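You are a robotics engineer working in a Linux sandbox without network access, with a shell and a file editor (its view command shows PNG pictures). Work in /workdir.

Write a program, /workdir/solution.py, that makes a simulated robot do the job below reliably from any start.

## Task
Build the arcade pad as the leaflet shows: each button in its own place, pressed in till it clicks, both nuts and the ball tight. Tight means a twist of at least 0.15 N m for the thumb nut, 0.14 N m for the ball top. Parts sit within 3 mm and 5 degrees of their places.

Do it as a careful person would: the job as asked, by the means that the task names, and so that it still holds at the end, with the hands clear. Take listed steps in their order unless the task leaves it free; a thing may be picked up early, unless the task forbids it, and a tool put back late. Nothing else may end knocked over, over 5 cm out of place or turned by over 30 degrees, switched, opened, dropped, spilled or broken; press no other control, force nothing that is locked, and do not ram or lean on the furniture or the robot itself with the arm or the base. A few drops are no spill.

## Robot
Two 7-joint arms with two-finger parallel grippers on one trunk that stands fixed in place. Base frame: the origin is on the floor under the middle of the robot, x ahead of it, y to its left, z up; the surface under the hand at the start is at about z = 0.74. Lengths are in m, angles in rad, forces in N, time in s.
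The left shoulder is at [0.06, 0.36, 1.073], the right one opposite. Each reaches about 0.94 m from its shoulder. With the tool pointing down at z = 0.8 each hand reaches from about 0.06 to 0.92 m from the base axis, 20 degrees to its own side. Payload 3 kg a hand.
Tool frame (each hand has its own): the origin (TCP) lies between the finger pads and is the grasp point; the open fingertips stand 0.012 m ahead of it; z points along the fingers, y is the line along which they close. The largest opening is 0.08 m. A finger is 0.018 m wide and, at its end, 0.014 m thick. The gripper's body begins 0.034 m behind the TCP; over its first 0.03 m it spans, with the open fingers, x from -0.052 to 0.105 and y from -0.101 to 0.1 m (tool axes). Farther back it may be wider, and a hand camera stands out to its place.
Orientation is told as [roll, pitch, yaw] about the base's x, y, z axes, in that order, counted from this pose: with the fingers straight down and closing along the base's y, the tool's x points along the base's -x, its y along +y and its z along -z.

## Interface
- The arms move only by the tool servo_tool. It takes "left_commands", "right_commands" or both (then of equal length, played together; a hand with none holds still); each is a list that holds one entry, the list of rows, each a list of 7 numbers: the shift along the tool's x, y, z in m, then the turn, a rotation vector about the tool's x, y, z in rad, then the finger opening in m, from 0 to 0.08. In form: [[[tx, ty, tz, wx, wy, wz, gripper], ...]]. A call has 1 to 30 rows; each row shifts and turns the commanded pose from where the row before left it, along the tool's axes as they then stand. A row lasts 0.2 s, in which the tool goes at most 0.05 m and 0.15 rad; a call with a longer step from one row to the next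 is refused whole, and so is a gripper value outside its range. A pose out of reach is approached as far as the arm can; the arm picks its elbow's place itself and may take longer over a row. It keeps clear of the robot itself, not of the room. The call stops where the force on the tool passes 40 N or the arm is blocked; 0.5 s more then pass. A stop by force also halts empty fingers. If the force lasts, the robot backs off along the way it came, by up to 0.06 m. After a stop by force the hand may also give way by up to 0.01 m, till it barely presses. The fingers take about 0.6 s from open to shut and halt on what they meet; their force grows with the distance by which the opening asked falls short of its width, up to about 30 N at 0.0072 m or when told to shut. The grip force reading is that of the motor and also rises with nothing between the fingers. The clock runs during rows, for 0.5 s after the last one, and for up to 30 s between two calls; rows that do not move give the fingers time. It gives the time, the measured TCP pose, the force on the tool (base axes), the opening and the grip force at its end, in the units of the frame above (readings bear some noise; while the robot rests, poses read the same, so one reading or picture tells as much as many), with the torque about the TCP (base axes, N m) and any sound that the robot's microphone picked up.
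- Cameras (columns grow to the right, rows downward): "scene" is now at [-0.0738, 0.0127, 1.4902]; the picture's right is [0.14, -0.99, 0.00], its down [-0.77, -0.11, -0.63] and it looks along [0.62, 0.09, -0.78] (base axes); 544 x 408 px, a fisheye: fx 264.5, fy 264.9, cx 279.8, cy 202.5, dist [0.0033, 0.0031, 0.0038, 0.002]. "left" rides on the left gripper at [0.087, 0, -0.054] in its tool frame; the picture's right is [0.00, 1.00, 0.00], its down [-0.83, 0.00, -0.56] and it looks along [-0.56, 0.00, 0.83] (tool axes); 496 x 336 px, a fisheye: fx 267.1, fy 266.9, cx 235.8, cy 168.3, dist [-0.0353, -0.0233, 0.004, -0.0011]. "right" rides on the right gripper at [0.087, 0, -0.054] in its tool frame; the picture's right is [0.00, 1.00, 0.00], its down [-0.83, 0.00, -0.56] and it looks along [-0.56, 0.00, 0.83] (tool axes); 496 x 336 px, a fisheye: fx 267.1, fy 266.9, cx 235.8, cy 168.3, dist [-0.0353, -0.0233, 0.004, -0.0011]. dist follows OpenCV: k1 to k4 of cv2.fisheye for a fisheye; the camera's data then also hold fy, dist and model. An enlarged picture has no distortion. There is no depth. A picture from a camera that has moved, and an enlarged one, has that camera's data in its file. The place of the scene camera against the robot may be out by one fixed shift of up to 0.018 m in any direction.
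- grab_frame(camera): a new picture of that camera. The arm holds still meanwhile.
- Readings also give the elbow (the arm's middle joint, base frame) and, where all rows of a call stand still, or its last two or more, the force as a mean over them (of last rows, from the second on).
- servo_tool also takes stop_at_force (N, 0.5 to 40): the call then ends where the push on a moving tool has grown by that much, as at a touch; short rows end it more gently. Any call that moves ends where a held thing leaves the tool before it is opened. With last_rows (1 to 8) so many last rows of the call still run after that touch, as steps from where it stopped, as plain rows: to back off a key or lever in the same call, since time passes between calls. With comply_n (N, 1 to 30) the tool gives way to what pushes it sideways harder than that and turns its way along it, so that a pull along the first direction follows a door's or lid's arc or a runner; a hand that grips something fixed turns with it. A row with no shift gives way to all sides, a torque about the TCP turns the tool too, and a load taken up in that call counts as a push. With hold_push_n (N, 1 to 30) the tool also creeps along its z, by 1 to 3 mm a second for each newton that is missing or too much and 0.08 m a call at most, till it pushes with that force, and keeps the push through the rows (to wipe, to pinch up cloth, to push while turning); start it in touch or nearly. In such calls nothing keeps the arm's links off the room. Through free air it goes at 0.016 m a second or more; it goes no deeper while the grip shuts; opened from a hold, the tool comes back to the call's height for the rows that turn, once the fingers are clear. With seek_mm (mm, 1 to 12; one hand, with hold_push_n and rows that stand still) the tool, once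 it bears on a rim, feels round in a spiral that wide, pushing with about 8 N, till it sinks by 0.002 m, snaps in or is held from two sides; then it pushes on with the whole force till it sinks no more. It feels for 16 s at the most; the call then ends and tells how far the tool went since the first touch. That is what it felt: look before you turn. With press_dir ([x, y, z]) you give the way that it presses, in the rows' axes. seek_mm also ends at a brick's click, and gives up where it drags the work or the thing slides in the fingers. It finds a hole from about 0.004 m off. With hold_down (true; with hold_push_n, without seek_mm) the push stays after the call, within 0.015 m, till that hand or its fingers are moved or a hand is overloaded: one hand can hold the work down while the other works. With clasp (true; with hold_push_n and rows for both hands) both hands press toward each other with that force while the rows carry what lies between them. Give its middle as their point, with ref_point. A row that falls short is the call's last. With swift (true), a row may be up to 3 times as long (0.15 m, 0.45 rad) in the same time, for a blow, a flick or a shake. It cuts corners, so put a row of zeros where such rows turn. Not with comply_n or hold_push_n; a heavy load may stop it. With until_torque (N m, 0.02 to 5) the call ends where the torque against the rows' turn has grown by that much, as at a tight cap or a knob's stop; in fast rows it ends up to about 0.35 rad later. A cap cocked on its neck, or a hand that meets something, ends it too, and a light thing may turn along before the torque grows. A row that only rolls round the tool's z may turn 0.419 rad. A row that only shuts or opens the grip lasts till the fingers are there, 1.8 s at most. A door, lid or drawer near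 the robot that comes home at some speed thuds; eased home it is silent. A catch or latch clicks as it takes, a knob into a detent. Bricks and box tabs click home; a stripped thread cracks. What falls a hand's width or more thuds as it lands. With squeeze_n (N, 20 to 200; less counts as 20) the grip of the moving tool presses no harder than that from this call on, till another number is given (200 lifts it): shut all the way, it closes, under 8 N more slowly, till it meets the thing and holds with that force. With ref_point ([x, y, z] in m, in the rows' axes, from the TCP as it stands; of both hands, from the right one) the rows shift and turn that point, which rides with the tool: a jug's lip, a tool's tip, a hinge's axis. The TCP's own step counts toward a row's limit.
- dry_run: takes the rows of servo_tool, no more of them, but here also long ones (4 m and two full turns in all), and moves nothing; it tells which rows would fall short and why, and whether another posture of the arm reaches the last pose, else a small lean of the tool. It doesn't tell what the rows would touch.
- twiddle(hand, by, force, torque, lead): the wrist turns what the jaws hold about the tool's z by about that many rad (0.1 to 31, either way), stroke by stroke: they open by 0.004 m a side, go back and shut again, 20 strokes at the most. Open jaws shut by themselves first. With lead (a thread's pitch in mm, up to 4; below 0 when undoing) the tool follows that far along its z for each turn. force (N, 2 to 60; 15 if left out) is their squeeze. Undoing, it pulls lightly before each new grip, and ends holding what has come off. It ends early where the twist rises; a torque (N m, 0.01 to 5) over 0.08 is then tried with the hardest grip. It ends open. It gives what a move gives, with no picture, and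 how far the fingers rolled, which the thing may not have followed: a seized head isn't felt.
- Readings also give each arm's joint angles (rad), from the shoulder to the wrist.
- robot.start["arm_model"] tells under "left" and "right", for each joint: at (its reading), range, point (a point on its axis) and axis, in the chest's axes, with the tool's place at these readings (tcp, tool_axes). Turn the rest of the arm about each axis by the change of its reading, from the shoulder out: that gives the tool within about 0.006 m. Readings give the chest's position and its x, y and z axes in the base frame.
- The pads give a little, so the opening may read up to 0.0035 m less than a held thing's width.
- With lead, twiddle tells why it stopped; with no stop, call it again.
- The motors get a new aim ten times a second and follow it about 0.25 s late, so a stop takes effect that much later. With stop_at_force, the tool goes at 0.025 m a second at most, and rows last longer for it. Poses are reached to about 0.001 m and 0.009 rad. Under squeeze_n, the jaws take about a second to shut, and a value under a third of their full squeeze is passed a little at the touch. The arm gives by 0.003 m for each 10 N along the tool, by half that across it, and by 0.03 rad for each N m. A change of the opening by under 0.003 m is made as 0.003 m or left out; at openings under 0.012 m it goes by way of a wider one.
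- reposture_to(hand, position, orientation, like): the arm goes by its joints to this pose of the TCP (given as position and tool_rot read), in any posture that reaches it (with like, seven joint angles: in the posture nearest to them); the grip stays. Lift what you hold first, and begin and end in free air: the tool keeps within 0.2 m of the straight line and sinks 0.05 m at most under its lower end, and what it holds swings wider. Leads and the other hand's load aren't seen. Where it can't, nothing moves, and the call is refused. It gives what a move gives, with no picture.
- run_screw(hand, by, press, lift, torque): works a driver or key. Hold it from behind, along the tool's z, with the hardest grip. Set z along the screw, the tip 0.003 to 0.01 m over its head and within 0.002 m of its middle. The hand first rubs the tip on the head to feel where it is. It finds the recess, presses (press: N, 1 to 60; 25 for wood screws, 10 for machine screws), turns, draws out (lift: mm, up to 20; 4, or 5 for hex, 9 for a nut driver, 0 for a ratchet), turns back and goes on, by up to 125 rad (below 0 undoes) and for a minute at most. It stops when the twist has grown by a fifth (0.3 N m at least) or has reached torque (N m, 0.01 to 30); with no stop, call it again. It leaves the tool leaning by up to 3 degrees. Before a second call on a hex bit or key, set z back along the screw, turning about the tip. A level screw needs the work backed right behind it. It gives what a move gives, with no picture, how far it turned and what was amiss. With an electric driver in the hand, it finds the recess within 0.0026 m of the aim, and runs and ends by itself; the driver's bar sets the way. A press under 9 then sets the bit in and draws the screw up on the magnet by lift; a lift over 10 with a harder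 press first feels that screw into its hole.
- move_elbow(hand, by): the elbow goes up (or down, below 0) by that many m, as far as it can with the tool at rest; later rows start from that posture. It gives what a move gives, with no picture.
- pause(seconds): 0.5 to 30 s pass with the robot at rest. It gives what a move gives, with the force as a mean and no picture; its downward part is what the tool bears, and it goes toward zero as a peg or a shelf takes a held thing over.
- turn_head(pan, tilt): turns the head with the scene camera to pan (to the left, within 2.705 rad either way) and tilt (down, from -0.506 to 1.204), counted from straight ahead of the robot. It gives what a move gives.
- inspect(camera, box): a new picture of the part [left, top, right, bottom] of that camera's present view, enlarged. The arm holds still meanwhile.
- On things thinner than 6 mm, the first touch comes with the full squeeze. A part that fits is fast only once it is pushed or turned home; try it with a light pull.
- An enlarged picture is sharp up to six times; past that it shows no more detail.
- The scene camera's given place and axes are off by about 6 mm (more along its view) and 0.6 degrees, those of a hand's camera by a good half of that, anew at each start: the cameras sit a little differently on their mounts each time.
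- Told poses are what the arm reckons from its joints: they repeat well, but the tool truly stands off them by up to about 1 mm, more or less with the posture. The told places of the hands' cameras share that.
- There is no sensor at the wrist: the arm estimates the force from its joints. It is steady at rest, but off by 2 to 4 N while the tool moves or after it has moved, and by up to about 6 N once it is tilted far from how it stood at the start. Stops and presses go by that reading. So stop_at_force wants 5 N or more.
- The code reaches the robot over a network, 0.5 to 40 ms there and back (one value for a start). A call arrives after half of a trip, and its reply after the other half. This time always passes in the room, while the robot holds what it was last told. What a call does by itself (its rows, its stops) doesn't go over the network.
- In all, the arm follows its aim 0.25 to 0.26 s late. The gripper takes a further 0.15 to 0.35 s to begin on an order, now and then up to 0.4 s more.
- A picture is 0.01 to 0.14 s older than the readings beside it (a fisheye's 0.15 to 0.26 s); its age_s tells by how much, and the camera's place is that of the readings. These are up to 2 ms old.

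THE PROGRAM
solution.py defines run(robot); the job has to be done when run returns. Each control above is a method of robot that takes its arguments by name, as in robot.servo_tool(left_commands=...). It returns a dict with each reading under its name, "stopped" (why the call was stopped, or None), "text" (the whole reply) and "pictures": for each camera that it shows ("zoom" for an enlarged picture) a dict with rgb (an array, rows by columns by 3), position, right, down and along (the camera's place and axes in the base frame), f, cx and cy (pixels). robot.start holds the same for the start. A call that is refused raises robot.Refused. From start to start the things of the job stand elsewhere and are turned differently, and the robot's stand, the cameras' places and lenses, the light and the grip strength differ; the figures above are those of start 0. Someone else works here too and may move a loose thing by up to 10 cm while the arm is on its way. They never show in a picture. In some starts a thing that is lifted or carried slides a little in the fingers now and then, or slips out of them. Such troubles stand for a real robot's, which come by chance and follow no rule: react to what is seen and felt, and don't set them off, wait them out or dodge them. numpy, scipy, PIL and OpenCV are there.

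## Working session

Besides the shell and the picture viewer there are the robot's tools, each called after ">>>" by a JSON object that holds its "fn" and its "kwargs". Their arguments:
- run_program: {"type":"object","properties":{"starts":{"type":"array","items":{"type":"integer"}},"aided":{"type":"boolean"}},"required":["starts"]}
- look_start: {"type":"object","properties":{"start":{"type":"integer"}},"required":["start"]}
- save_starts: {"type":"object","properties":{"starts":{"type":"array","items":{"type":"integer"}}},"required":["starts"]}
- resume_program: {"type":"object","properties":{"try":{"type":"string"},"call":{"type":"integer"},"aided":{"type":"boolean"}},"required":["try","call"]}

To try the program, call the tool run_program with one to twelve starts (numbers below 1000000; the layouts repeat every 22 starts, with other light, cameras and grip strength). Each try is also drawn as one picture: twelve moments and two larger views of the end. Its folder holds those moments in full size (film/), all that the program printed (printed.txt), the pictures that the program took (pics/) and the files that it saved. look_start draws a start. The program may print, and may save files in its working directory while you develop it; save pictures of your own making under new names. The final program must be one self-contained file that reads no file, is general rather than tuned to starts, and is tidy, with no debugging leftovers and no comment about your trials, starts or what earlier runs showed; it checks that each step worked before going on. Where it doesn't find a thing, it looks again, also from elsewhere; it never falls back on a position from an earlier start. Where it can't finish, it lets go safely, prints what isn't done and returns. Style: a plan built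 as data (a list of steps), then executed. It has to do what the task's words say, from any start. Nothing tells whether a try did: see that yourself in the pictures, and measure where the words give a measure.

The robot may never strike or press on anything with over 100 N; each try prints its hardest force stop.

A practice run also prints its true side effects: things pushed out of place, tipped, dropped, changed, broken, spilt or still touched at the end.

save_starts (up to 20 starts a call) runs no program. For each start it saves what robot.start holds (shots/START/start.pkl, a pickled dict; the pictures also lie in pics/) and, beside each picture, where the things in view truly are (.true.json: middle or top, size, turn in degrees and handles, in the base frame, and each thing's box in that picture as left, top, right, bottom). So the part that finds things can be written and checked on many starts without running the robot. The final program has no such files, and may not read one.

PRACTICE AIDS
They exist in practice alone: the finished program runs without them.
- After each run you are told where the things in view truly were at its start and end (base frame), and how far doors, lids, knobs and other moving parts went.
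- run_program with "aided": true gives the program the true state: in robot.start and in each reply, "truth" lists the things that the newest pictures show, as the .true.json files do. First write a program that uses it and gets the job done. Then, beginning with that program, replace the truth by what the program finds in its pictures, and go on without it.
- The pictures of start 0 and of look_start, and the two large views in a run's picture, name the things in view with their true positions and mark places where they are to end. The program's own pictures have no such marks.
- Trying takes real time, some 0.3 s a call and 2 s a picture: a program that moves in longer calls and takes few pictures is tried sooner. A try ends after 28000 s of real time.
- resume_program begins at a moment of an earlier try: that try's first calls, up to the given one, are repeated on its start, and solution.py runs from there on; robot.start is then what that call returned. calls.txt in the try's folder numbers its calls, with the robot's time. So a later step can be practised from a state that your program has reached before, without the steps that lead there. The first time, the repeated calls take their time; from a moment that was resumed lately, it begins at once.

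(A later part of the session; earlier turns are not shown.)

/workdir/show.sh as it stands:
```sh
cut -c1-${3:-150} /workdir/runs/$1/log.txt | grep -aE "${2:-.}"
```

```bash
cd /workdir; for s in 10 1 3; do sh show.sh 019_start$s 'short|elbow|TROUBLE|effort' 290 | grep -B2 -A2 -m2 '   short right' | head -7; echo; done; sh show.sh 019_start0 . 130 | awk '/ball top left/,0' | grep -v '   case' | head -42
```

```text
[612s #59] small white button right effort 2.08 lean -0.2 from [ 0.8  -0.28] 
[671s #68] small white button right effort 6.18 lean 0.8 from [ 0.89 -0.04] relay
[690s #68]    short right [  18.32  -17.6    -1.62   53.66  -89.79 -368.57] [0.756, 1.381, -0.771, 0.888, 1.532, 0.648, 2.07] ['right hand out of reach, approached as far as the arm can: row 1 (row 1: joint 7 at its end (1 is at the shoulder); short by 0.004 m and 0.052 rad)']
[690s #68] TROUBLE the right hand fell short
[694s #68]    short right [ 0.5 -0.5 20.1  0.  -0.   2. ] [0.819, 1.33, -0.876, 0.962, 1.585, 0.717, 2.079] ['right hand out of reach, approached as far as the arm can: row 4 (row 4: joint 7 at its end (1 is at the shoulder); short by 0.009 m and 0.0 rad)']
[694s #68] TROUBLE the right hand fell short
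[698s #68]    short right [ 1.1  -0.9  29.6  -1.5   9.51 -9.49] [0.836, 1.269, -0.881, 1.007, 1.56, 0.735, 2.066] ['right hand out of reach, approached as far as the arm can: row 4 (row 4: joint 7 at its end (1 is at the shoulder); short by 0.007 m and 0.0 rad)']

[923s #107] large yellow button right effort 0.67 lean 0.0 from [ 0.68 -0.28] 
[979s #116] large yellow button right effort 3.3 lean 0.3 from [ 0.87 -0.17] 
[1006s #116]    short right [  30.78  -19.24   -3.18   21.8   -31.95 -596.36] [0.792, 1.351, -1.072, 1.082, 1.363, 1.117, 2.068] ['right hand out of reach, approached as far as the arm can: row 3 (row 3: joint 7 at its end (1 is at the shoulder); short by 0.005 m and 0.087 rad)']
[1006s #116] TROUBLE the right hand fell short
[1011s #116] large yellow button right effort 3.3 lean 0.3 from [ 0.87 -0.17] 
[1032s #116]    elbow [ 0.33 -0.17  1.1 ] [ 0.33 -0.17  1.1 ] 0.12
[1033s #116]    short right [  30.28  -20.04  -62.88   21.8   -31.95 -596.36] [0.866, 1.424, -1.367, 1.1, 1.574, 1.325, 2.075] ['right hand out of reach, approached as far as the arm can: row 3 (row 3: joint 7 at its end (1 is at the shoulder); short by 0.015 m and 0.122 rad)']

[642s #59] small white button left effort 0.73 lean 0.0 from [ 0.52 -0.05] 
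[693s #68] small white button right effort 3.59 lean 0.3 from [ 0.87 -0.14] 
[716s #68]    short right [  35.57   32.79  -19.63   14.39  -19.27 -221.91] [0.859, 1.344, -1.157, 1.19, 1.443, 1.143, 2.073] ['right hand out of reach, approached as far as the arm can: row 22 (row 22: joint 7 at its end (1 is at the shoulder); short by 0.023 m and 0.105 rad)']
[716s #68] TROUBLE the right hand fell short
[721s #68]    short right [-0.1 -1.5 29.2  0.   0.   0. ] [0.908, 1.419, -1.351, 1.199, 1.59, 1.283, 2.079] ['right hand out of reach, approached as far as the arm can: row 4 (row 4: joint 7 at its end (1 is at the shoulder); short by 0.009 m and 0.0 rad)']
[721s #68] TROUBLE the right hand fell short
[725s #68]    short right [ 1.4  0.  47.3  0.  -0.  -9. ] [0.913, 1.398, -1.356, 1.208, 1.574, 1.297, 2.07] ['right hand out of reach, approached as far as the arm can: row 2 (row 2: joint 7 at its end (1 is at the shoulder); short by 0.007 m and 0.0 rad)']

[1347s #177] ball top left effort 0.71 lean 0.0 from [0.63 0.55] 
[1354s #178]    pick [-0.43  0.28  0.25 -0.   -0.    0.  ] 0.96
[1361s #178]    grip 33.0 [ 0.46 -0.22  0.43 -2.14  6.66 -6.53]
[1369s #179]    load [ 0.04  0.4  -0.24] 0.99 92
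[1369s #180]    off [-0.19  1.47 24.48  3.64 -1.64 -0.69]
[1372s #181]    load [ 0.25  0.05 -0.16] 1.0 92
[1372s #182]    off [-0.26  0.09 15.17  3.23 -1.8  -0.91]
[1376s #182]    in (0, 0) 7.8 [-0.2  2.7 -3.4] 
[1443s #182]    twiddle [-0.45 -0.58  4.9 ] 19.55 7 -3.45
[1446s #182]    elbow [0.31 0.37 1.28] [0.29 0.3  1.3 ] 0.02
[1451s #184]    seated ball top [-0.37 -0.03  4.86  0.03 -0.37  0.  ] 1.0 108
[1528s #184]    !! left None the twist at the wrist rose to the torque asked for
[1528s #184]    twiddle [-0.77 -0.69  2.7 ] 17.82 8 -1.43
[1533s #186]    seated ball top [-0.33  0.01  1.9  -0.01 -0.33  0.  ] 0.99 108
[1548s #186]    !! left None the twist at the wrist rose to the torque asked for
[1548s #186]    twiddle [-0.17 -0.8   2.1 ] 0.05 2 -0.16
[1550s #188]    seated ball top [-0.22  0.08  1.81 -0.08 -0.22  0.  ] 1.0 108
[1565s #188]    !! left None the twist at the wrist rose to the torque asked for
[1565s #188]    twiddle [-0.02 -0.48  2.2 ] 0.05 2 -0.15
[1568s #190]    seated ball top [-0.42  0.46  1.94 -0.46 -0.42 -0.  ] 1.0 108
[1582s #190]    !! left None the twist at the wrist rose to the torque asked for
[1582s #190]    twiddle [-0.26 -0.64  2.3 ] 0.05 2 -0.16
[1585s #192]    seated ball top [-0.21  0.03  1.91 -0.03 -0.21  0.  ] 0.99 108
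[1600s #192]    !! left None the twist at the wrist rose to the torque asked for
[1600s #192]    twiddle [-0.49 -0.9   2.2 ] 0.04 2 -0.18
[1603s #194]    seated ball top [-0.08 -0.07  1.86  0.07 -0.08  0.  ] 0.99 108
[1617s #194]    !! left None the twist at the wrist rose to the torque asked for
[1617s #194]    twiddle [-0.3  -1.06  2.3 ] 0.04 2 -0.17
[1620s #196]    seated ball top [-0.32 -0.08  1.9   0.08 -0.32  0.  ] 1.0 108
[1634s #196]    !! left None the twist at the wrist rose to the torque asked for
[1634s #196]    twiddle [ 0.09 -0.83  2.1 ] 0.04 2 -0.17
[1637s #198]    seated ball top [-0.22 -0.03  1.88  0.03 -0.22  0.  ] 1.0 108
[1652s #198]    !! left None the twist at the wrist rose to the torque asked for
[1652s #198]    twiddle [ 0.25 -0.46  2.3 ] 0.04 2 -0.18
[1655s #200]    seated ball top [-0.24  0.06  1.9  -0.06 -0.24  0.  ] 1.0 108
[1669s #200]    !! left None the twist at the wrist rose to the torque asked for
[1669s #200]    twiddle [ 0.14 -1.11  1.7 ] 0.04 2 -0.17
[1672s #200] TROUBLE the ball top does not get tight
[1681s #202]    seated ball top [-0.25  0.33  2.38 -0.33 -0.25  0.  ] 1.0 108
[1681s #204]    seated ball top [-0.26  0.41  2.35 -0.42 -0.26  0.  ] 1.0 108
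[1699s #204]    !! left None the twist at the wrist rose to the torque asked for
[1699s #204]    twiddle [-1.19  0.39  2.7 ] 0.05 2 -0.14
```

```bash
cd /workdir && ls && wc -l src/*.py && cat src/e_hand.py
```

```text
base0.py
build.sh
cache0.pkl
dev.py
e1.py
e2.py
e3.py
e3lib.py
e4.py
e4r.py
e5.py
e5r.py
e6.py
e7.py
final.sh
g1.py
g2.pkl
g2.py
g3.pkl
g3.py
g4.py
g5.py
last.sh
lib.py
m.png
m2.png
m3.png
mk.sh
mont.py
pics
pics.py
runs
shots
show.sh
solution.py
src
start0
t1.py
t10.py
t11.py
t12.py
t13.py
t14.py
t15.py
t2.py
t3.py
t4.py
t5.py
t6.py
t7.py
t8.py
t9.py
truth.pkl
util.py
worlds.pkl
   94 src/a_geom.py
  176 src/b_shapes.py
  230 src/c_view.py
  102 src/d_parts.py
  228 src/e_hand.py
  150 src/f_bench.py
  160 src/g_plan.py
  437 src/h_job.py
 1577 total
# ---------------------------------------------------------------- one arm with its gripper and camera

FINGERS_DOWN = np.diag([-1.0, 1.0, -1.0])
FINGERTIP = 12 * MM
WIDE_OPEN = 0.08
PALM = Block((-21, -101, -100), (21, 101, -34))
HOUSING = np.vstack([PALM.skin(9 * MM), Block((21, -17, -85), (110, 17, -48)).skin(9 * MM),
                     Block((-52, -35, -85), (-21, 35, -45)).skin(9 * MM),
                     *(circle(0, 0, z, radius, 15)[:, :3] for z, radius in ((-105, 46), (-130, 90), (-170, 90), (-240, 60)))])
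WRIST = np.vstack([circle(0, 0, 62 * np.sin(angle), 62 * np.cos(angle), 15)[:, :3] for angle in span(1.4, 0.35)])


def tool_pose(position, yaw=0.0, lean=0.0):
    """Fingers down; lean raises the camera, which at yaw 0 is on the robot's side of the fingers."""
    return pose(position, turn(z=yaw) @ turn(y=lean) @ FINGERS_DOWN)


def finger_blocks(opening):
    half = opening / MM / 2
    blocks = []
    for wide, inner, outer, back, front in ((9, 0, 14, -6, 12), (10.5, 5, 20, -16, -5), (11, 10, 27, -45, -16)):
        blocks.append(Block((-wide, half + inner, back), (wide, half + outer, front)))
        blocks.append(Block((-wide, -half - outer, back), (wide, -half - inner, front)))
    return blocks


@lru_cache
def finger_skin(opening):
    return np.vstack([block.skin(5 * MM) for block in finger_blocks(opening)])


class Hand:
    def __init__(self, robot, name):
        self.robot, self.name = robot, name
        self.opening = WIDE_OPEN
        self.sounds = []
        self.load = None    # the part in the fingers
        self.hold = None    # its pose in the tool frame
        self.note(robot.start)
        model = robot.start["arm_model"][name]
        joints = np.array(model["point"])
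        self.shoulder = joints[0] + robot.start["chest position"]
        self.mid_twist = np.mean(model["range"][-1])
        self.side = np.sign(self.shoulder[1])
        self.arm_length = norm(joints[3] - joints[1]) + norm(joints[4] - joints[3])
        ahead = np.array(model["tool_axes"][2])
        self.wrist_back = (model["tcp"] - joints[4]) @ ahead
        self.wrist_aside = norm(np.cross(model["tcp"] - joints[4], ahead))
        self.picture = robot.start["pictures"][name]
        self.mount = inverse(self.tool) @ told_frame(self.picture)
        self.camera_error = np.eye(4)
        self.home = tool_pose(self.shoulder + (0.39, 0.17 * self.side, -0.02))

    def note(self, reply):
        rotation = Rotation.from_euler("xyz", reply[self.name + "_tool_rot"]).as_matrix()
        self.tool = pose(reply[self.name + "_position"], rotation @ FINGERS_DOWN)
        self.width = reply[self.name + "_gripper_width"]
        self.force = np.array(reply[self.name + "_wrist_force"])  #DBG
        self.twist = reply[self.name + "_joint angles"][-1]
        self.elbow = np.array(reply[self.name + "_elbow"])
        self.stopped = reply["stopped"] or ""
        self.sounds.append(str(reply.get("heard", "")))
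        self.reply = reply; SHOT[1] = reply.get('clock', 0)  #DBG
        if reply.get("heard") or (self.stopped and "as much as was asked" not in self.stopped): log("   !!", self.name, reply.get("heard"), self.stopped[:170])  #DBG

    def call(self, control, **arguments):
        try:
            self.note(getattr(self.robot, control)(**arguments))
        except self.robot.Refused as refusal:
            raise Trouble(f"{control} was refused: {refusal}") from None

    def bearing(self, point):
        return np.arctan2(*(point - self.shoulder)[1::-1])

    def wrist(self, tool):
        """The middle of the wrist when the arm stretches out to this tool pose."""
        ahead = tool[:3, 2]
        flange = tool[:3, 3] - ahead * self.wrist_back
        inward = self.shoulder - flange
        return flange + unit(inward - ahead * (inward @ ahead)) * self.wrist_aside

    def spare_reach(self, tool):
        return self.arm_length - norm(self.wrist(tool) - self.shoulder)

    def drawn_in(self, tool):
        """The pose, brought back toward the shoulder if it is out of reach."""
        return nudged(tool, unit((self.shoulder - tool[:3, 3]) * (1, 1, 0)) * max(0, 2 * MM - self.spare_reach(tool)))

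    def yaw(self, tool):
        """The tool's yaw, unwrapped into the range of the wrist."""
        middle = self.bearing(tool[:3, 3]) + self.mid_twist
        return middle + wrap(np.arctan2(-tool[0, 1], tool[1, 1]) - middle)

    def skin(self, tool, opening):
        """Points on the outside of the hand and the wrist."""
        return np.vstack([carry(tool, finger_skin(round(opening, 3))), carry(tool, HOUSING), self.wrist(tool) + WRIST])

    def path(self, start, target, stride):
        """Poses along a straight line, turning the way that the wrist can and drawn in where reach ends."""
        yaws = [self.yaw(start), self.yaw(target)]
        if abs(yaws[1] - yaws[0]) > 6:
            yaws[1] = yaws[0] + wrap(yaws[1] - yaws[0])
        first, last = (turn(z=-yaw) @ end[:3, :3] for yaw, end in zip(yaws, (start, target)))
        spin = Rotation.from_matrix(last @ first.T).as_rotvec()
        shift = target[:3, 3] - start[:3, 3]
        count = int(max(norm(shift) / stride, (abs(yaws[1] - yaws[0]) + norm(spin)) / 0.14)) + 1
        poses = []
        for part in np.arange(1, count) / count:
            way = pose(start[:3, 3] + shift * part, turn(z=np.interp(part, (0, 1), yaws)) @ turn(*spin * part) @ first)
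            poses.append(self.drawn_in(way) if self.spare_reach(way) < 0 else way)
        return poses + [target]

    def rows(self, targets, stride):
        rows, now = [], self.tool
        for target in targets:
            for way in self.path(now, target, stride):
                step = inverse(now) @ way
                rows.append([*step[:3, 3], *Rotation.from_matrix(step[:3, :3]).as_rotvec(), self.opening])
                now = way
            rows += self.still(1)
        return rows

    def still(self, count):
        return [[0, 0, 0, 0, 0, 0, self.opening]] * count

    def play(self, rows, **options):
        """Runs rows of servo_tool; tells whether they ran to their end."""
        for first in range(0, len(rows), 30):
            chunk = np.array(rows[first:first + 30], float).tolist()
            self.call("servo_tool", **{self.name + "_commands": [chunk]}, **options)
            if self.stopped:
                return False
        return True

    def move(self, *targets, stride=0.035):
        if not self.play(self.rows(targets, stride) + self.still(2)):
            raise Trouble(f"the {self.name} hand {self.stopped}")
        miss = difference(targets[-1], self.tool)
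        if norm(miss[:3]) > 3 * MM or norm(miss[3:]) > 0.03: log("   short", self.name, miss * 1000, self.reply[self.name + "_joint angles"], [l for l in self.reply["text"].split("\n") if "reach" in l or "row" in l])  #DBG
        if norm(miss[:3]) > 8 * MM or norm(miss[3:]) > 0.08:
            raise Trouble(f"the {self.name} hand fell short")

    def feel(self, *targets, stride=MM, force=5.0):
        """Moves slowly till something is touched; tells whether the way was free."""
        free = self.play(self.rows(targets, stride) + self.still(2), stop_at_force=force)
        if not free:
            self.play(self.still(2))
        return free

    def grip(self, opening):
        self.opening = min(opening, WIDE_OPEN)
        self.play(self.still(6))

    def raise_elbow(self):
        """Brings the elbow back over the line from the shoulder to the wrist, if it has strayed."""
        sideways = unit(np.cross(UP, self.wrist(self.tool) - self.shoulder))
        if abs((self.elbow - self.shoulder) @ sideways) > 0.07:
            before = self.elbow  #DBG
            self.call("move_elbow", hand=self.name, by=0.3)
            log("   elbow", before, self.elbow, (self.elbow - self.shoulder) @ sideways)  #DBG

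    def roll(self, angle, step=0.4, **options):
        count = int(abs(angle) / step) + 1
        return self.play([[0, 0, 0, 0, 0, angle / count, self.opening]] * count + self.still(2), **options)

    def unwind(self):
        """Takes the wrist's last joint away from its ends."""
        excess = self.twist - np.clip(self.twist, self.mid_twist - 1.6, self.mid_twist + 1.6)
        self.roll(excess)
        self.raise_elbow()

    @property
    def camera(self):
        """The camera's true frame in the tool frame."""
        return self.mount @ self.camera_error

    def aimed_at(self, point, distance, yaw=0.0, lean=0.0):
        """A tool pose in reach from which the camera looks at a point, as nearly as asked."""
        bearing = self.bearing(point)
        for part in np.linspace(0, 1, 21):
            tool = tool_pose((0, 0, 0), yaw + (bearing - yaw) * part, lean - (lean + 0.45) * part)
            tool = nudged(tool, point - carry(tool @ self.camera, UP * distance))
            if self.spare_reach(tool) > 15 * MM:
                break
        return tool

    def look(self, point, half_width):
        """A picture of the square of that half width (m) round a point."""
        lens = Lens(self.picture, self.tool @ self.camera)
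        half = lens.focal[0] * np.arctan2(half_width, norm(point - lens.eye))
        half = np.clip(half, 42, lens.size[1] / 2)
        centre = np.clip(lens.project(np.asarray(point)), half, lens.size - half)
        box = [int(value) for value in (*(centre - half), *(centre + half))]
        picture = self.robot.inspect(camera=self.name, box=box)["pictures"]["zoom"]
        told = told_frame(picture)
        self.tool = told @ inverse(self.mount)
        SHOT[0] += 1; KEEP[SHOT[0]] = dict(frame=told @ self.camera_error, tool=self.tool, width=self.width, hand=self.name, items=[])  #DBG
        return View(picture, told @ self.camera_error, [(Shape(PALM, *finger_blocks(self.width)), self.tool)])

    def calibrate(self, case):
        """Finds how the camera sits on its mount from five views of the case; gives the case's pose."""
        sights, mounts = [], []
        self.camera_error = np.eye(4)
        for yaw, lean in ((0, 0), (0, 0.55), (0, -0.3), (1.0, 0.15), (-1.7, 0.1)):
            middle = carry(case, (-0.02, 0.02 * self.side, 0))
            self.move(self.aimed_at(middle, 0.265, yaw, lean))
            read = self.tool
            view = self.look(middle, 0.17)
            mounts.append(inverse(read) @ view.frame)
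            found = sight_case(view, case)
            if found.support > 0.7:
                sights.append((view.frame, inverse(view.frame) @ found.frame))
                case = found.frame
        if len(sights) < 4:
            raise Trouble("the case is not where it was seen")
        corners = np.array([(x, y, 0) for x, y in product((-0.06, 0.06), (-0.08, 0.08))])

        def misfit(values):
            error, placed = nudged(np.eye(4), values[:6]), nudged(case, values[6:])
            gaps = [carry(told @ error @ seen, corners) - carry(placed, corners) for told, seen in sights]
            return np.r_[np.ravel(gaps) / (0.3 * MM), values[:6] / 0.006, placed[:2, 2] / 0.002]

        values = least_squares(misfit, np.zeros(12), x_scale=MM, loss="soft_l1").x
        self.camera_error = nudged(np.eye(4), values[:6])
        self.mount = nudged(self.mount, np.mean([difference(mount, self.mount) for mount in mounts], axis=0))
        return nudged(case, values[6:])
```

```bash
cd /workdir && cat src/a_geom.py src/h_job.py
```

```text
"""Builds the arcade pad in the order of its leaflet.

Parts are found by fitting the edges of their shapes to pictures of the hand cameras. Each part is
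measured again in the fingers just over its place, put in, fastened and checked.
"""
from dataclasses import dataclass, field, replace
from functools import cached_property, lru_cache
from itertools import product

import cv2
import numpy as np
from scipy.optimize import least_squares, linear_sum_assignment
from scipy.spatial.transform import Rotation

MM = 0.001
UP = np.array([0.0, 0.0, 1.0])


SHOT = [0, 0.0]; KEEP = {}  #DBG
def name_of(thing): return next((k for k, v in globals().items() if v is thing or getattr(v, "shape", None) is thing), None)  #DBG
def keep(shape, frame, screens=()): import pickle; KEEP[SHOT[0]]["items"].append((name_of(shape), frame, [(name_of(a), b) for a, b in screens])); pickle.dump(KEEP, open("keep.pkl", "wb"))  #DBG
np.set_printoptions(suppress=True, linewidth=200, precision=2)  #DBG
def log(*words): print(f"[{SHOT[1]:.0f}s #{SHOT[0]}]", *(round(float(w), 2) if isinstance(w, (float, np.floating)) else w for w in words), file=open('log.txt', 'a'), flush=True)  #DBG
class Trouble(Exception):
    """A step did not go as planned."""


# ---------------------------------------------------------------- poses (4 x 4 matrices)

def pose(position=(0, 0, 0), rotation=None):
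    out = np.eye(4)
    out[:3, 3] = position
    if rotation is not None:
        out[:3, :3] = rotation
    return out


def turn(x=0.0, y=0.0, z=0.0):
    return Rotation.from_rotvec([x, y, z]).as_matrix()


def upright(x, y, z, yaw=0.0):
    return pose((x, y, z), turn(z=yaw))


def inverse(frame):
    return pose(-frame[:3, :3].T @ frame[:3, 3], frame[:3, :3].T)


def carry(frame, points):
    return np.asarray(points, float) @ frame[:3, :3].T + frame[:3, 3]


def nudged(frame, step):
    """The frame shifted by step[:3] and turned about its origin by step[3:], in base axes."""
    rotation = turn(*step[3:]) @ frame[:3, :3] if len(step) > 3 else frame[:3, :3]
    return pose(frame[:3, 3] + step[:3], rotation)


def raised(frame, height):
    return nudged(frame, UP * height)


def difference(target, frame):
    """The step with which nudged() takes the frame to the target."""
    spin = Rotation.from_matrix(target[:3, :3] @ frame[:3, :3].T).as_rotvec()
    return np.r_[target[:3, 3] - frame[:3, 3], spin]


def heading(frame):
    return np.arctan2(frame[1, 0], frame[0, 0])


def tilt(frame):
    return np.arccos(np.clip(frame[2, 2], -1, 1))


def wrap(angle, period=2 * np.pi):
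    return (angle + period / 2) % period - period / 2


def norm(vectors):
    return np.linalg.norm(vectors, axis=-1)


def unit(vectors):
    return vectors / np.maximum(norm(vectors), 1e-12)[..., None]


def span(limit, step):
    count = int(round(limit / step))
    return np.arange(-count, count + 1) * step


# ---------------------------------------------------------------- the work

TABLE_HEIGHT = 0.74
SURVEY = ((0.16, 0.04, 0.3), (-0.07, 0.04, 0.4), (-0.07, 0.36, 0.4), (0.15, 0.34, 0.4))
SECOND_SURVEY = ((0.05, 0.2, 0.2), (-0.15, 0.2, 0.3), (0.0, 0.52, 0.3), (0.2, 0.2, 0.1))
CASE_SLACK = (3 * MM, 3 * MM, 2 * MM, 0.003, 0.003, 0.01)
REACHES = (1.5, 1, 0.6, 0.4)
PROBES = ((0, 0), (1.2, 0), (-1.2, 0), (0, 1.2), (0, -1.2), (2.2, 0), (-2.2, 0))
TIGHTENING_TORQUE = 0.2
THREAD_PITCH = 1.0
ATTEMPTS = 6


@dataclass
class Step:
    name: str
    kind: Kind
    colour: str
    place: tuple            # x, y and z of the seat in the case's frame, mm
    fasten: object          # the method of Job that makes it fast


class Job:
    def __init__(self, robot, plan):
        self.hands = [Hand(robot, "right"), Hand(robot, "left")]
        self.bench = Bench([Part(step.name, step.kind, step.colour) for step in plan])
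        self.hand = self.hands[0]   # the one at work; the other one waits at its home
        self.part = None            # the one last picked up

    # ---- moving about

    def travel(self, hand, target):
        if hand is not self.hand:
            self.travel(self.hand, self.hand.home)
            self.hand = hand
        hand.raise_elbow()
        *over, target = plan_route(hand, target, self.bench.obstacles() if self.bench.case is not None else [])
        hand.move(*over)
        hand.raise_elbow()
        hand.move(target, stride=0.02)

    def view_of(self, hand, point, distance, half_width, yaw=0.0, lean=0.3):
        self.travel(hand, hand.aimed_at(point, distance, yaw, lean))
        return hand.look(point, half_width)

    def nearest_hand(self, point):
        return min(self.hands, key=lambda hand: norm(point - hand.shoulder))

    # ---- finding things

    def prepare(self):
        """Finds the case, sets both cameras right on it, and finds the parts."""
        bench, views, heights = self.bench, [], []
        self.hands[1].move(self.hands[1].home)
        self.find_case(self.hand)
        for hand in self.hands:
            self.travel(hand, hand.aimed_at(bench.case[:3, 3], 0.265))
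            bench.case = hand.calibrate(bench.case)
            heights.append(bench.case[2, 3])
            log("calibrated", hand.name, bench.case[:3, 3] * 1000, hand.camera_error[:3, 3] * 1000)  #DBG
            views += self.survey(hand, SURVEY)
        bench.case = upright(*bench.case[:2, 3], np.mean(heights), heading(bench.case))
        bench.note_leaflet(self.view_of(self.hand, carry(bench.case, (0.33, 0, 0.05)), 0.42, 0.3, lean=-0.45))
        self.take_stock(views)
        bench.note_layout(views)

    def find_case(self, hand):
        level = TABLE_HEIGHT + CASE_HEIGHT
        for y, yaws in product((0.05, 0.2, -0.1), (span(0.2, 0.02), span(np.pi, 0.02))):
            point = np.array([0.68, y, level])
            view = self.view_of(hand, point, 0.36, 0.3, lean=0.2)
            for _, guess in Plan(view, point, 0.4, 3 * MM).scan(CASE_FACE.rows, yaws, 2):
                found = sight_case(view, guess, self.bench.built_on)
                log("case?", found.frame[:3, 3] * 1000, heading(found.frame), found.support)  #DBG
                if found.support > 0.65:
                    self.bench.place_case(found.frame)
                    return
        raise Trouble("the case is not to be seen")

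    def survey(self, hand, stations):
        return [self.view_of(hand, carry(self.bench.case, (x, y * hand.side, -CASE_HEIGHT)), 0.32, 0.3, lean=lean)
                for x, y, lean in stations]

    def take_stock(self, views):
        """Finds the missing parts in these views of the whole table, or else in further ones."""
        self.bench.identify(views, self.bench.case[:3, 3], 0.62)
        if self.bench.missing():
            log("missing", [part.name for part in self.bench.missing()])  #DBG
            views += [view for hand in self.hands for view in self.survey(hand, SECOND_SURVEY)]
            self.bench.identify(views, self.bench.case[:3, 3], 0.62)

    def look_for(self, part):
        """Finds a part again, first round the place where it was last seen."""
        bench = self.bench
        if part.last_seen is not None:
            near = np.r_[part.last_seen[:2], bench.table]
            hand = self.nearest_hand(near)
            views = [self.view_of(hand, near, 0.28, 0.2, hand.bearing(near) + swing, 0.25) for swing in (0, -1.5)]
            bench.identify(views, near, 0.2)
        if part.frame is None:
            for other in bench.loose():
                other.lose(other.frame)
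            self.take_stock([view for hand in self.hands for view in self.survey(hand, SURVEY)])
        if part.frame is None:
            raise Trouble(f"the {part.name} is not to be seen")
        log("found again", part.name, part.frame[:3, 3] * 1000, part.last_seen)  #DBG

    def see_case(self, hand, point, screens=()):
        """The case's pose as the hand's camera sees it from where it is."""
        bench = self.bench
        view, screens = hand.look(point, 0.13), [*bench.built(), *screens]
        found = fit([view], CASE, bench.case, CASE_SLACK, (2, 1.2, 0.8, 0.5), screens)
        if found.support < 0.6:
            steps = [(*shift, 0, 0, yaw) for shift in plane_steps(12 * MM, MM) for yaw in span(0.04, 0.008)]
            guess = search(view, CASE, bench.case, steps, MM, screens)
            found = max(found, fit([view], CASE, guess, CASE_SLACK, (2, 1.2, 0.8, 0.5), screens), key=lambda f: f.support)
        keep(CASE, found.frame, screens)  #DBG
        log("   case", difference(found.frame, bench.case) * 1000, found.support, found.count)  #DBG
        if found.support < 0.45:
            self.find_case(hand)
            raise Trouble("the case has moved")
        bench.place_case(found.frame)
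        return found.frame

    def see_load(self, hand):
        """Measures how the held part sits in the fingers; gives its pose."""
        kind, screens = hand.load.kind, self.bench.built()
        view = hand.look(kind.middle(hand.tool @ hand.hold), kind.frame_size)
        expected, spin = hand.tool @ hand.hold, 0.05 if kind.period else 0
        found = fit([view], kind.shape, expected, (2 * MM, 2 * MM, 0.1 * MM, 0.002, 0.002, spin), REACHES, screens)
        log("   load", hand.tool[:3, :3].T @ difference(found.frame, expected)[:3] * 1000, found.support, found.count)  #DBG
        if found.support < 0.85:
            sway = 0 if kind is BALL else 0.05
            across, hinge, along = hand.tool[:3, :3].T
            steps = [(*(across * x + along * z), *hinge * angle)
                     for x, z, angle in product(span(8 * MM, MM), span(10 * MM, MM), span(6, 1) * sway)]
            guesses = expected, search(view, kind.shape, expected, steps, MM, screens)
            slid = max((fit([view], kind.shape, guess, (2 * MM, 2 * MM, 2 * MM, sway, sway, spin), REACHES, screens)
                        for guess in guesses), key=lambda option: option.support)
            log("   slid?", np.ravel(difference(slid.frame, expected).reshape(2, 3) @ hand.tool[:3, :3]) * 1000, slid.support)  #DBG
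            found = slid if slid.support > found.support + 0.1 else found
        keep(kind.shape, found.frame, screens)  #DBG
        if found.support < 0.45:
            raise Trouble(f"the {hand.load.name} does not sit right in the fingers")
        hand.hold = inverse(hand.tool) @ found.frame
        return found.frame

    def see_seated(self, part):
        """The part's pose relative to its seat, or None where it is not there."""
        hand, kind, seat = self.hand, part.kind, part.seat
        frame = self.see_case(hand, carry(self.bench.case, seat[:3, 3])) @ seat
        view = hand.look(kind.middle(frame), kind.frame_size)
        screens = [(CASE_BODY, frame @ inverse(seat)), *self.bench.built(part)] if kind is not LEVER else []
        guess = search(view, kind.shape, frame, [UP * z * MM for z in np.arange(-1, kind.entered + 1, 0.5)], MM, screens)
        slack = (0.5 * MM, 0.5 * MM, 2 * MM, 0.004, 0.004, 0.02 if kind.period else 0)
        found = fit([view], kind.shape, guess, slack, REACHES, screens)
        keep(kind.shape, found.frame, screens)  #DBG
        log("   seated", part.name, difference(found.frame, frame) * 1000, found.support, found.count)  #DBG
        return inverse(frame) @ found.frame if found.support > 0.5 else None

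    def height_of(self, part):
        offset = self.see_seated(part)
        if offset is None or norm(offset[:2, 3]) > 2.5 * MM:
            raise Trouble(f"the {part.name} is not in its place")
        return offset[2, 3]

    # ---- handling

    def pick_up(self, transfer):
        hand, part, kind, bench = transfer.hand, transfer.part, transfer.part.kind, self.bench
        hand.opening, tool_in_part = transfer.grasp.opening, inverse(transfer.grasp.hold)
        self.travel(hand, raised(transfer.source @ tool_in_part, HOVER))
        view = hand.look(kind.middle(transfer.source), kind.frame_size + 3 * MM)
        frame = settle([view], kind, transfer.source, bench.screens(part))
        part.lose(frame)
        rating = likeness([view], kind, None, frame, bench.screens())
        keep(kind.shape, frame, bench.screens())  #DBG
        log("   pick", difference(frame, transfer.source) * 1000, rating)  #DBG
        if rating < RECOGNISED:
            raise Trouble(f"the {part.name} has been moved")
        tool = frame @ tool_in_part
        hand.move(raised(tool, HOVER - 15 * MM), stride=5 * MM)
        if not hand.feel(tool, stride=4 * MM, force=8):
            raise Trouble(f"something is in the way at the {part.name}")
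        hold = inverse(hand.tool) @ frame
        hand.grip(0)
        log("   grip", hand.width * 1000, difference(hand.tool, tool) * 1000)  #DBG
        if not -4.5 < hand.width / MM - kind.width < 1.5:
            raise Trouble(f"the {part.name} is not between the fingers")
        self.part = hand.load = part
        hand.hold = nudged(hold, (0, -carry(hold, UP * kind.waist * MM)[1], 0))
        if kind is PLATE and frame[2, 3] > bench.table + 5 * MM:
            bench.furniture[RACK] = frame
        hand.move(raised(tool, HOVER), stride=0.012)

    def slide_clear(self, part):
        """Draws a flat part a little to its roomier side, so that a finger fits in beside it."""
        bench, kind, obstacles = self.bench, part.kind, self.bench.obstacles(part)
        top, hand = carry(part.frame, UP * kind.height * MM), self.nearest_hand(part.frame[:3, 3])
        shift = 9 * MM * max((-part.frame[:3, 1], part.frame[:3, 1]),
                             key=lambda way: gaps((top + UP * 20 * MM + way * kind.width * MM / 2)[None], obstacles).min())
        tool = min((tool_pose(top + UP * FINGERTIP, heading(part.frame) + yaw) for yaw in np.arange(4) * np.pi / 2),
                   key=lambda tool: strain(hand, tool, 0, obstacles, HOVER))
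        hand.opening = 0
        self.travel(hand, raised(tool, HOVER))
        hand.move(raised(tool, 15 * MM), stride=0.012)
        if not hand.feel(raised(tool, -4 * MM)):
            hand.play(hand.still(5) + hand.rows([nudged(hand.tool, shift)], MM), hold_push_n=6)
        hand.move(raised(hand.tool, 15 * MM), stride=5 * MM)
        hand.move(raised(tool, HOVER))
        hand.grip(WIDE_OPEN)
        view = hand.look(top, 0.09)
        frame = settle([view], kind, part.frame, bench.screens(part), within=12 * MM)
        log("   slid", difference(frame, part.frame) * 1000, shift * 1000)  #DBG
        part.frame = frame

    def let_go(self, hand, seated=False):
        hand.grip(opening_for(hand.load.kind, 2.5 if seated else 5))
        hand.load = None
        hand.move(raised(hand.tool, HOVER - 15 * MM), stride=0.012)

    def put_down(self, hand, spot):
        part = hand.load
        self.travel(hand, raised(spot @ inverse(hand.hold), 30 * MM))
        self.see_load(hand)
        hand.feel(raised(spot @ inverse(hand.hold), -3 * MM), stride=2 * MM, force=6)
        frame = hand.tool @ hand.hold
        log("   down", difference(frame, spot) * 1000)  #DBG
        self.let_go(hand)
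        part.frame = upright(*frame[:2, 3], self.bench.table, heading(frame))

    def put_aside(self, hand):
        """Sets the held part down on the table, as near by as there is room."""
        bench, part = self.bench, hand.load
        grasp = Grasp(hand.hold, opening_for(part.kind, 5), 0)
        options = [(*best_turn(hand, part.kind, grasp, spot, bench.obstacles()), spot)
                   for spot in free_spots(bench, part, lambda point: -0.2 * norm(point - hand.tool[:3, 3]), 12)]
        effort, spin, spot = min(options, key=lambda option: option[0], default=(np.inf, None, None))
        if effort == np.inf:
            raise Trouble(f"there is no room to put the {part.name} down")
        self.put_down(hand, spot @ spin)

    def put_in(self, hand, seat):
        """Lines the held part up over its seat and guides it in, feeling round if it meets a rim."""
        bench, kind = self.bench, hand.load.kind
        high, low = kind.stations

        def tool_at(height, aside=(0, 0)):
            return raised(case @ seat, height * MM) @ inverse(hand.hold) @ pose((aside[0] * MM, aside[1] * MM, 0))

        def measure():
            frame = self.see_load(hand)
            seen = self.see_case(hand, carry(bench.case, seat[:3, 3]), [(kind.shape, frame)])
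            log("   off", difference(frame, seen @ seat) * 1000)  #DBG
            return seen

        case = bench.case
        self.travel(hand, tool_at(high))
        case = measure()
        if kind.threaded and tilt(tool_at(0) @ pose(rotation=FINGERS_DOWN)) > 0.04:
            raise Trouble(f"the {hand.load.name} is askew in the fingers")
        hand.feel(tool_at(high - 3), tool_at(low), stride=3 * MM, force=8)
        for aside in PROBES:
            case = measure()
            hand.feel(tool_at(low - 2, aside), tool_at(kind.release, aside), force=7)
            height = (hand.tool @ hand.hold - case @ seat)[2, 3] / MM
            log("   in", aside, height, hand.force, hand.stopped[:40])  #DBG
            if height < kind.entered:
                return
            hand.move(tool_at(max(low, height + 3)), stride=2 * MM)
        raise Trouble(f"the {hand.load.name} does not go in")

    def attend(self, part):
        """Brings an empty hand over a part that is in its seat, as if it had just let go of it."""
        frame, obstacles = self.bench.case @ part.seat, self.bench.obstacles(part)
        options = [(*best_turn(hand, part.kind, grasp, frame, obstacles, True), hand, grasp)
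                   for hand, grasp in product(self.hands, grasps(part.kind, True, False))]
        _, spin, hand, grasp = min(options, key=lambda option: option[0] + option[3].effort)
        hand.opening, hand.hold = grasp.opening, inverse(spin @ inverse(grasp.hold))
        self.travel(hand, raised(frame @ inverse(hand.hold), HOVER))

    # ---- fastening

    def leave(self, part):
        if self.hand.load:
            self.let_go(self.hand, seated=True)

    def screw_tight(self, part):
        hand, kind, felt = self.hand, part.kind, 0
        straight = tool_pose(UP * (kind.waist * MM + FINGERTIP - kind.bite * MM), hand.yaw(hand.tool) - heading(self.bench.case))
        for _ in range(10):
            if not hand.load:
                height = self.height_of(part)
                hand.move(raised(self.bench.case @ part.seat @ straight, max(0, height)), stride=4 * MM)
                felt = felt + 1 if height < 0.8 * MM else felt
                if height < 1.2 * MM and felt >= 3:
                    break
            hand.call("twiddle", hand=hand.name, by=31, force=15, torque=TIGHTENING_TORQUE, lead=THREAD_PITCH)
            log("   twiddle", (hand.tool - self.bench.case @ part.seat @ straight)[:3, 3] * 1000, hand.reply.get("fingers rolled"), hand.reply.get("strokes"), hand.twist)  #DBG
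            felt = 3 if "torque asked" in hand.stopped else felt
            hand.load, hand.opening = None, opening_for(kind, 6)
            hand.unwind()
            hand.move(pose(hand.tool[:3, 3], (self.bench.case @ straight)[:3, :3]))
        else:
            raise Trouble(f"the {part.name} does not get tight")
        if kind is NUT:
            hand.grip(0)
            hand.roll(1.2, 0.12)
            hand.grip(opening_for(kind, 6))
        hand.move(raised(hand.tool, HOVER - 15 * MM), stride=0.012)

    def click_in(self, part):
        hand = self.hand
        self.leave(part)
        self.height_of(part)
        top = carry(self.bench.case @ part.seat, UP * part.kind.height * MM)
        touch = pose(top - hand.tool[:3, 2] * FINGERTIP, hand.tool[:3, :3])
        hand.grip(0)
        hand.move(raised(touch, 10 * MM), stride=0.012)
        for force in (27, 35):
            if not self.clicked():
                hand.feel(raised(touch, -25 * MM), stride=2 * MM, force=force)
                log("   press", difference(hand.tool, touch)[:3] * 1000, hand.force)  #DBG
                hand.move(raised(touch, 10 * MM), stride=0.012)
        hand.opening = opening_for(part.kind, 7)
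        hand.move(raised(touch, 30 * MM), stride=8 * MM)
        if not self.clicked():
            raise Trouble(f"the {part.name} does not click")

    def clicked(self):
        return any("snap" in sound for hand in self.hands for sound in hand.sounds)

    # ---- the steps

    def deliver(self, step, seat):
        """Brings a part for this step into its seat; the hand still holds it then."""
        bench = self.bench
        for _ in range(6):
            fitting = [part for part in bench.parts if part.name == step.name and part.seat is None]
            if all(part.frame is None for part in fitting):
                self.look_for(fitting[0])
            fitting, goal = [part for part in fitting if part.frame is not None], bench.case @ seat
            transfer = easiest(plan_delivery(self.hands, bench, part, goal) for part in fitting)
            if transfer.part is None and step.kind is PLATE:
                self.slide_clear(fitting[0])
                continue
            if transfer.part is None:
                transfer = easiest(plan_clearing(self.hands, bench, part, goal) for part in fitting)
            if transfer.part is None:
                break
            log(transfer.part.name, transfer.hand.name, "effort", transfer.effort, "lean", np.arcsin(transfer.grasp.hold[0, 2]), "from", transfer.source[:2, 3], "relay" if transfer.spot is not None else "")  #DBG
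            self.pick_up(transfer)
            if transfer.spot is None:
                self.put_in(transfer.hand, seat @ transfer.turn)
                transfer.part.seat = seat
                return
            self.put_down(transfer.hand, transfer.spot @ transfer.turn)
        raise Trouble(f"no hand can bring the {step.name} to its place")

    def recover(self, step, seat):
        """Frees the working hand after a mishap and finds what has got lost; tells whether the seat is taken."""
        hand, part = self.hand, self.part
        hand.play(hand.still(3))
        if hand.load and (part.seat is not None or hand.width < (part.kind.width - 5) * MM):
            hand.load.lose(hand.tool)
            hand.load = None
        if not hand.load:
            hand.grip(hand.width + 10 * MM)
        hand.move(hand.drawn_in(raised(hand.tool, HOVER)), stride=0.012)
        if hand.load:
            self.put_aside(hand)
        if part and part.frame is None and part.name == step.name:
            if part.seat is not None or norm((part.last_seen - carry(self.bench.case, seat[:3, 3]))[:2]) < 30 * MM:
                part.seat = seat
                self.attend(part)
                if self.see_seated(part) is not None:
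                    return True
                part.seat = None
                part.lose(self.hand.tool)
        for lost in self.bench.missing():
            if lost.frame is None:
                self.look_for(lost)
        return False

    def carry_out(self, step):
        seat, self.part = pose(np.array(step.place) * MM), None
        for hand in self.hands:
            hand.sounds.clear()
        for attempt in range(ATTEMPTS):
            try:
                if not attempt or not self.recover(step, seat):
                    self.deliver(step, seat)
                step.fasten(self, self.part)
                if self.height_of(self.part) > 1.8 * MM:
                    raise Trouble(f"the {step.name} stands proud of its place")
                return
            except Trouble as trouble:
                reason = trouble
                log("TROUBLE", trouble)  #DBG
        raise reason

    def withdraw(self):
        """Leaves both hands empty and clear of the work."""
        for action in (lambda: self.hand.load and self.put_aside(self.hand), lambda: self.travel(self.hand, self.hand.home)):
            try:
                action()
            except Trouble as trouble:
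                print("While withdrawing:", trouble)


# ---------------------------------------------------------------- the leaflet

PLAN = [
    Step("lever unit", LEVER, "grey", (*LEVER_AT, -20.2), Job.leave),
    Step("lever plate", PLATE, "grey", (*LEVER_AT, 0), Job.leave),
    *(Step("thumb nut", NUT, "brass", (*stud, 5), Job.screw_tight) for stud in STUDS),
    *(Step(f"small {colour} button", SMALL_BUTTON, colour, (*hole, -20), Job.click_in)
      for colour, hole in zip(("white", "white", "orange"), SMALL_HOLES)),
    *(Step(f"large {colour} button", LARGE_BUTTON, colour, (*hole, -20), Job.click_in)
      for colour, hole in zip(("red", "red", "yellow", "yellow", "green", "green", "blue", "blue"), LARGE_HOLES)),
    Step("shaft sleeve", SLEEVE, "red", (*LEVER_AT, 0), Job.leave),
    Step("dust washer", WASHER, "black", (*LEVER_AT, 5), Job.leave),
    Step("ball top", BALL, "red", (*LEVER_AT, 38.4), Job.screw_tight),
]


def run(robot):
    job, done = Job(robot, PLAN), 0
    try:
        job.prepare()
        for step in PLAN:
            job.carry_out(step)
            done += 1
        print("The arcade pad is built.")
    except Trouble as trouble:
        print(f"Stopped, as {trouble}. Not done:", ", ".join(step.name for step in PLAN[done:]))
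    job.withdraw()
```

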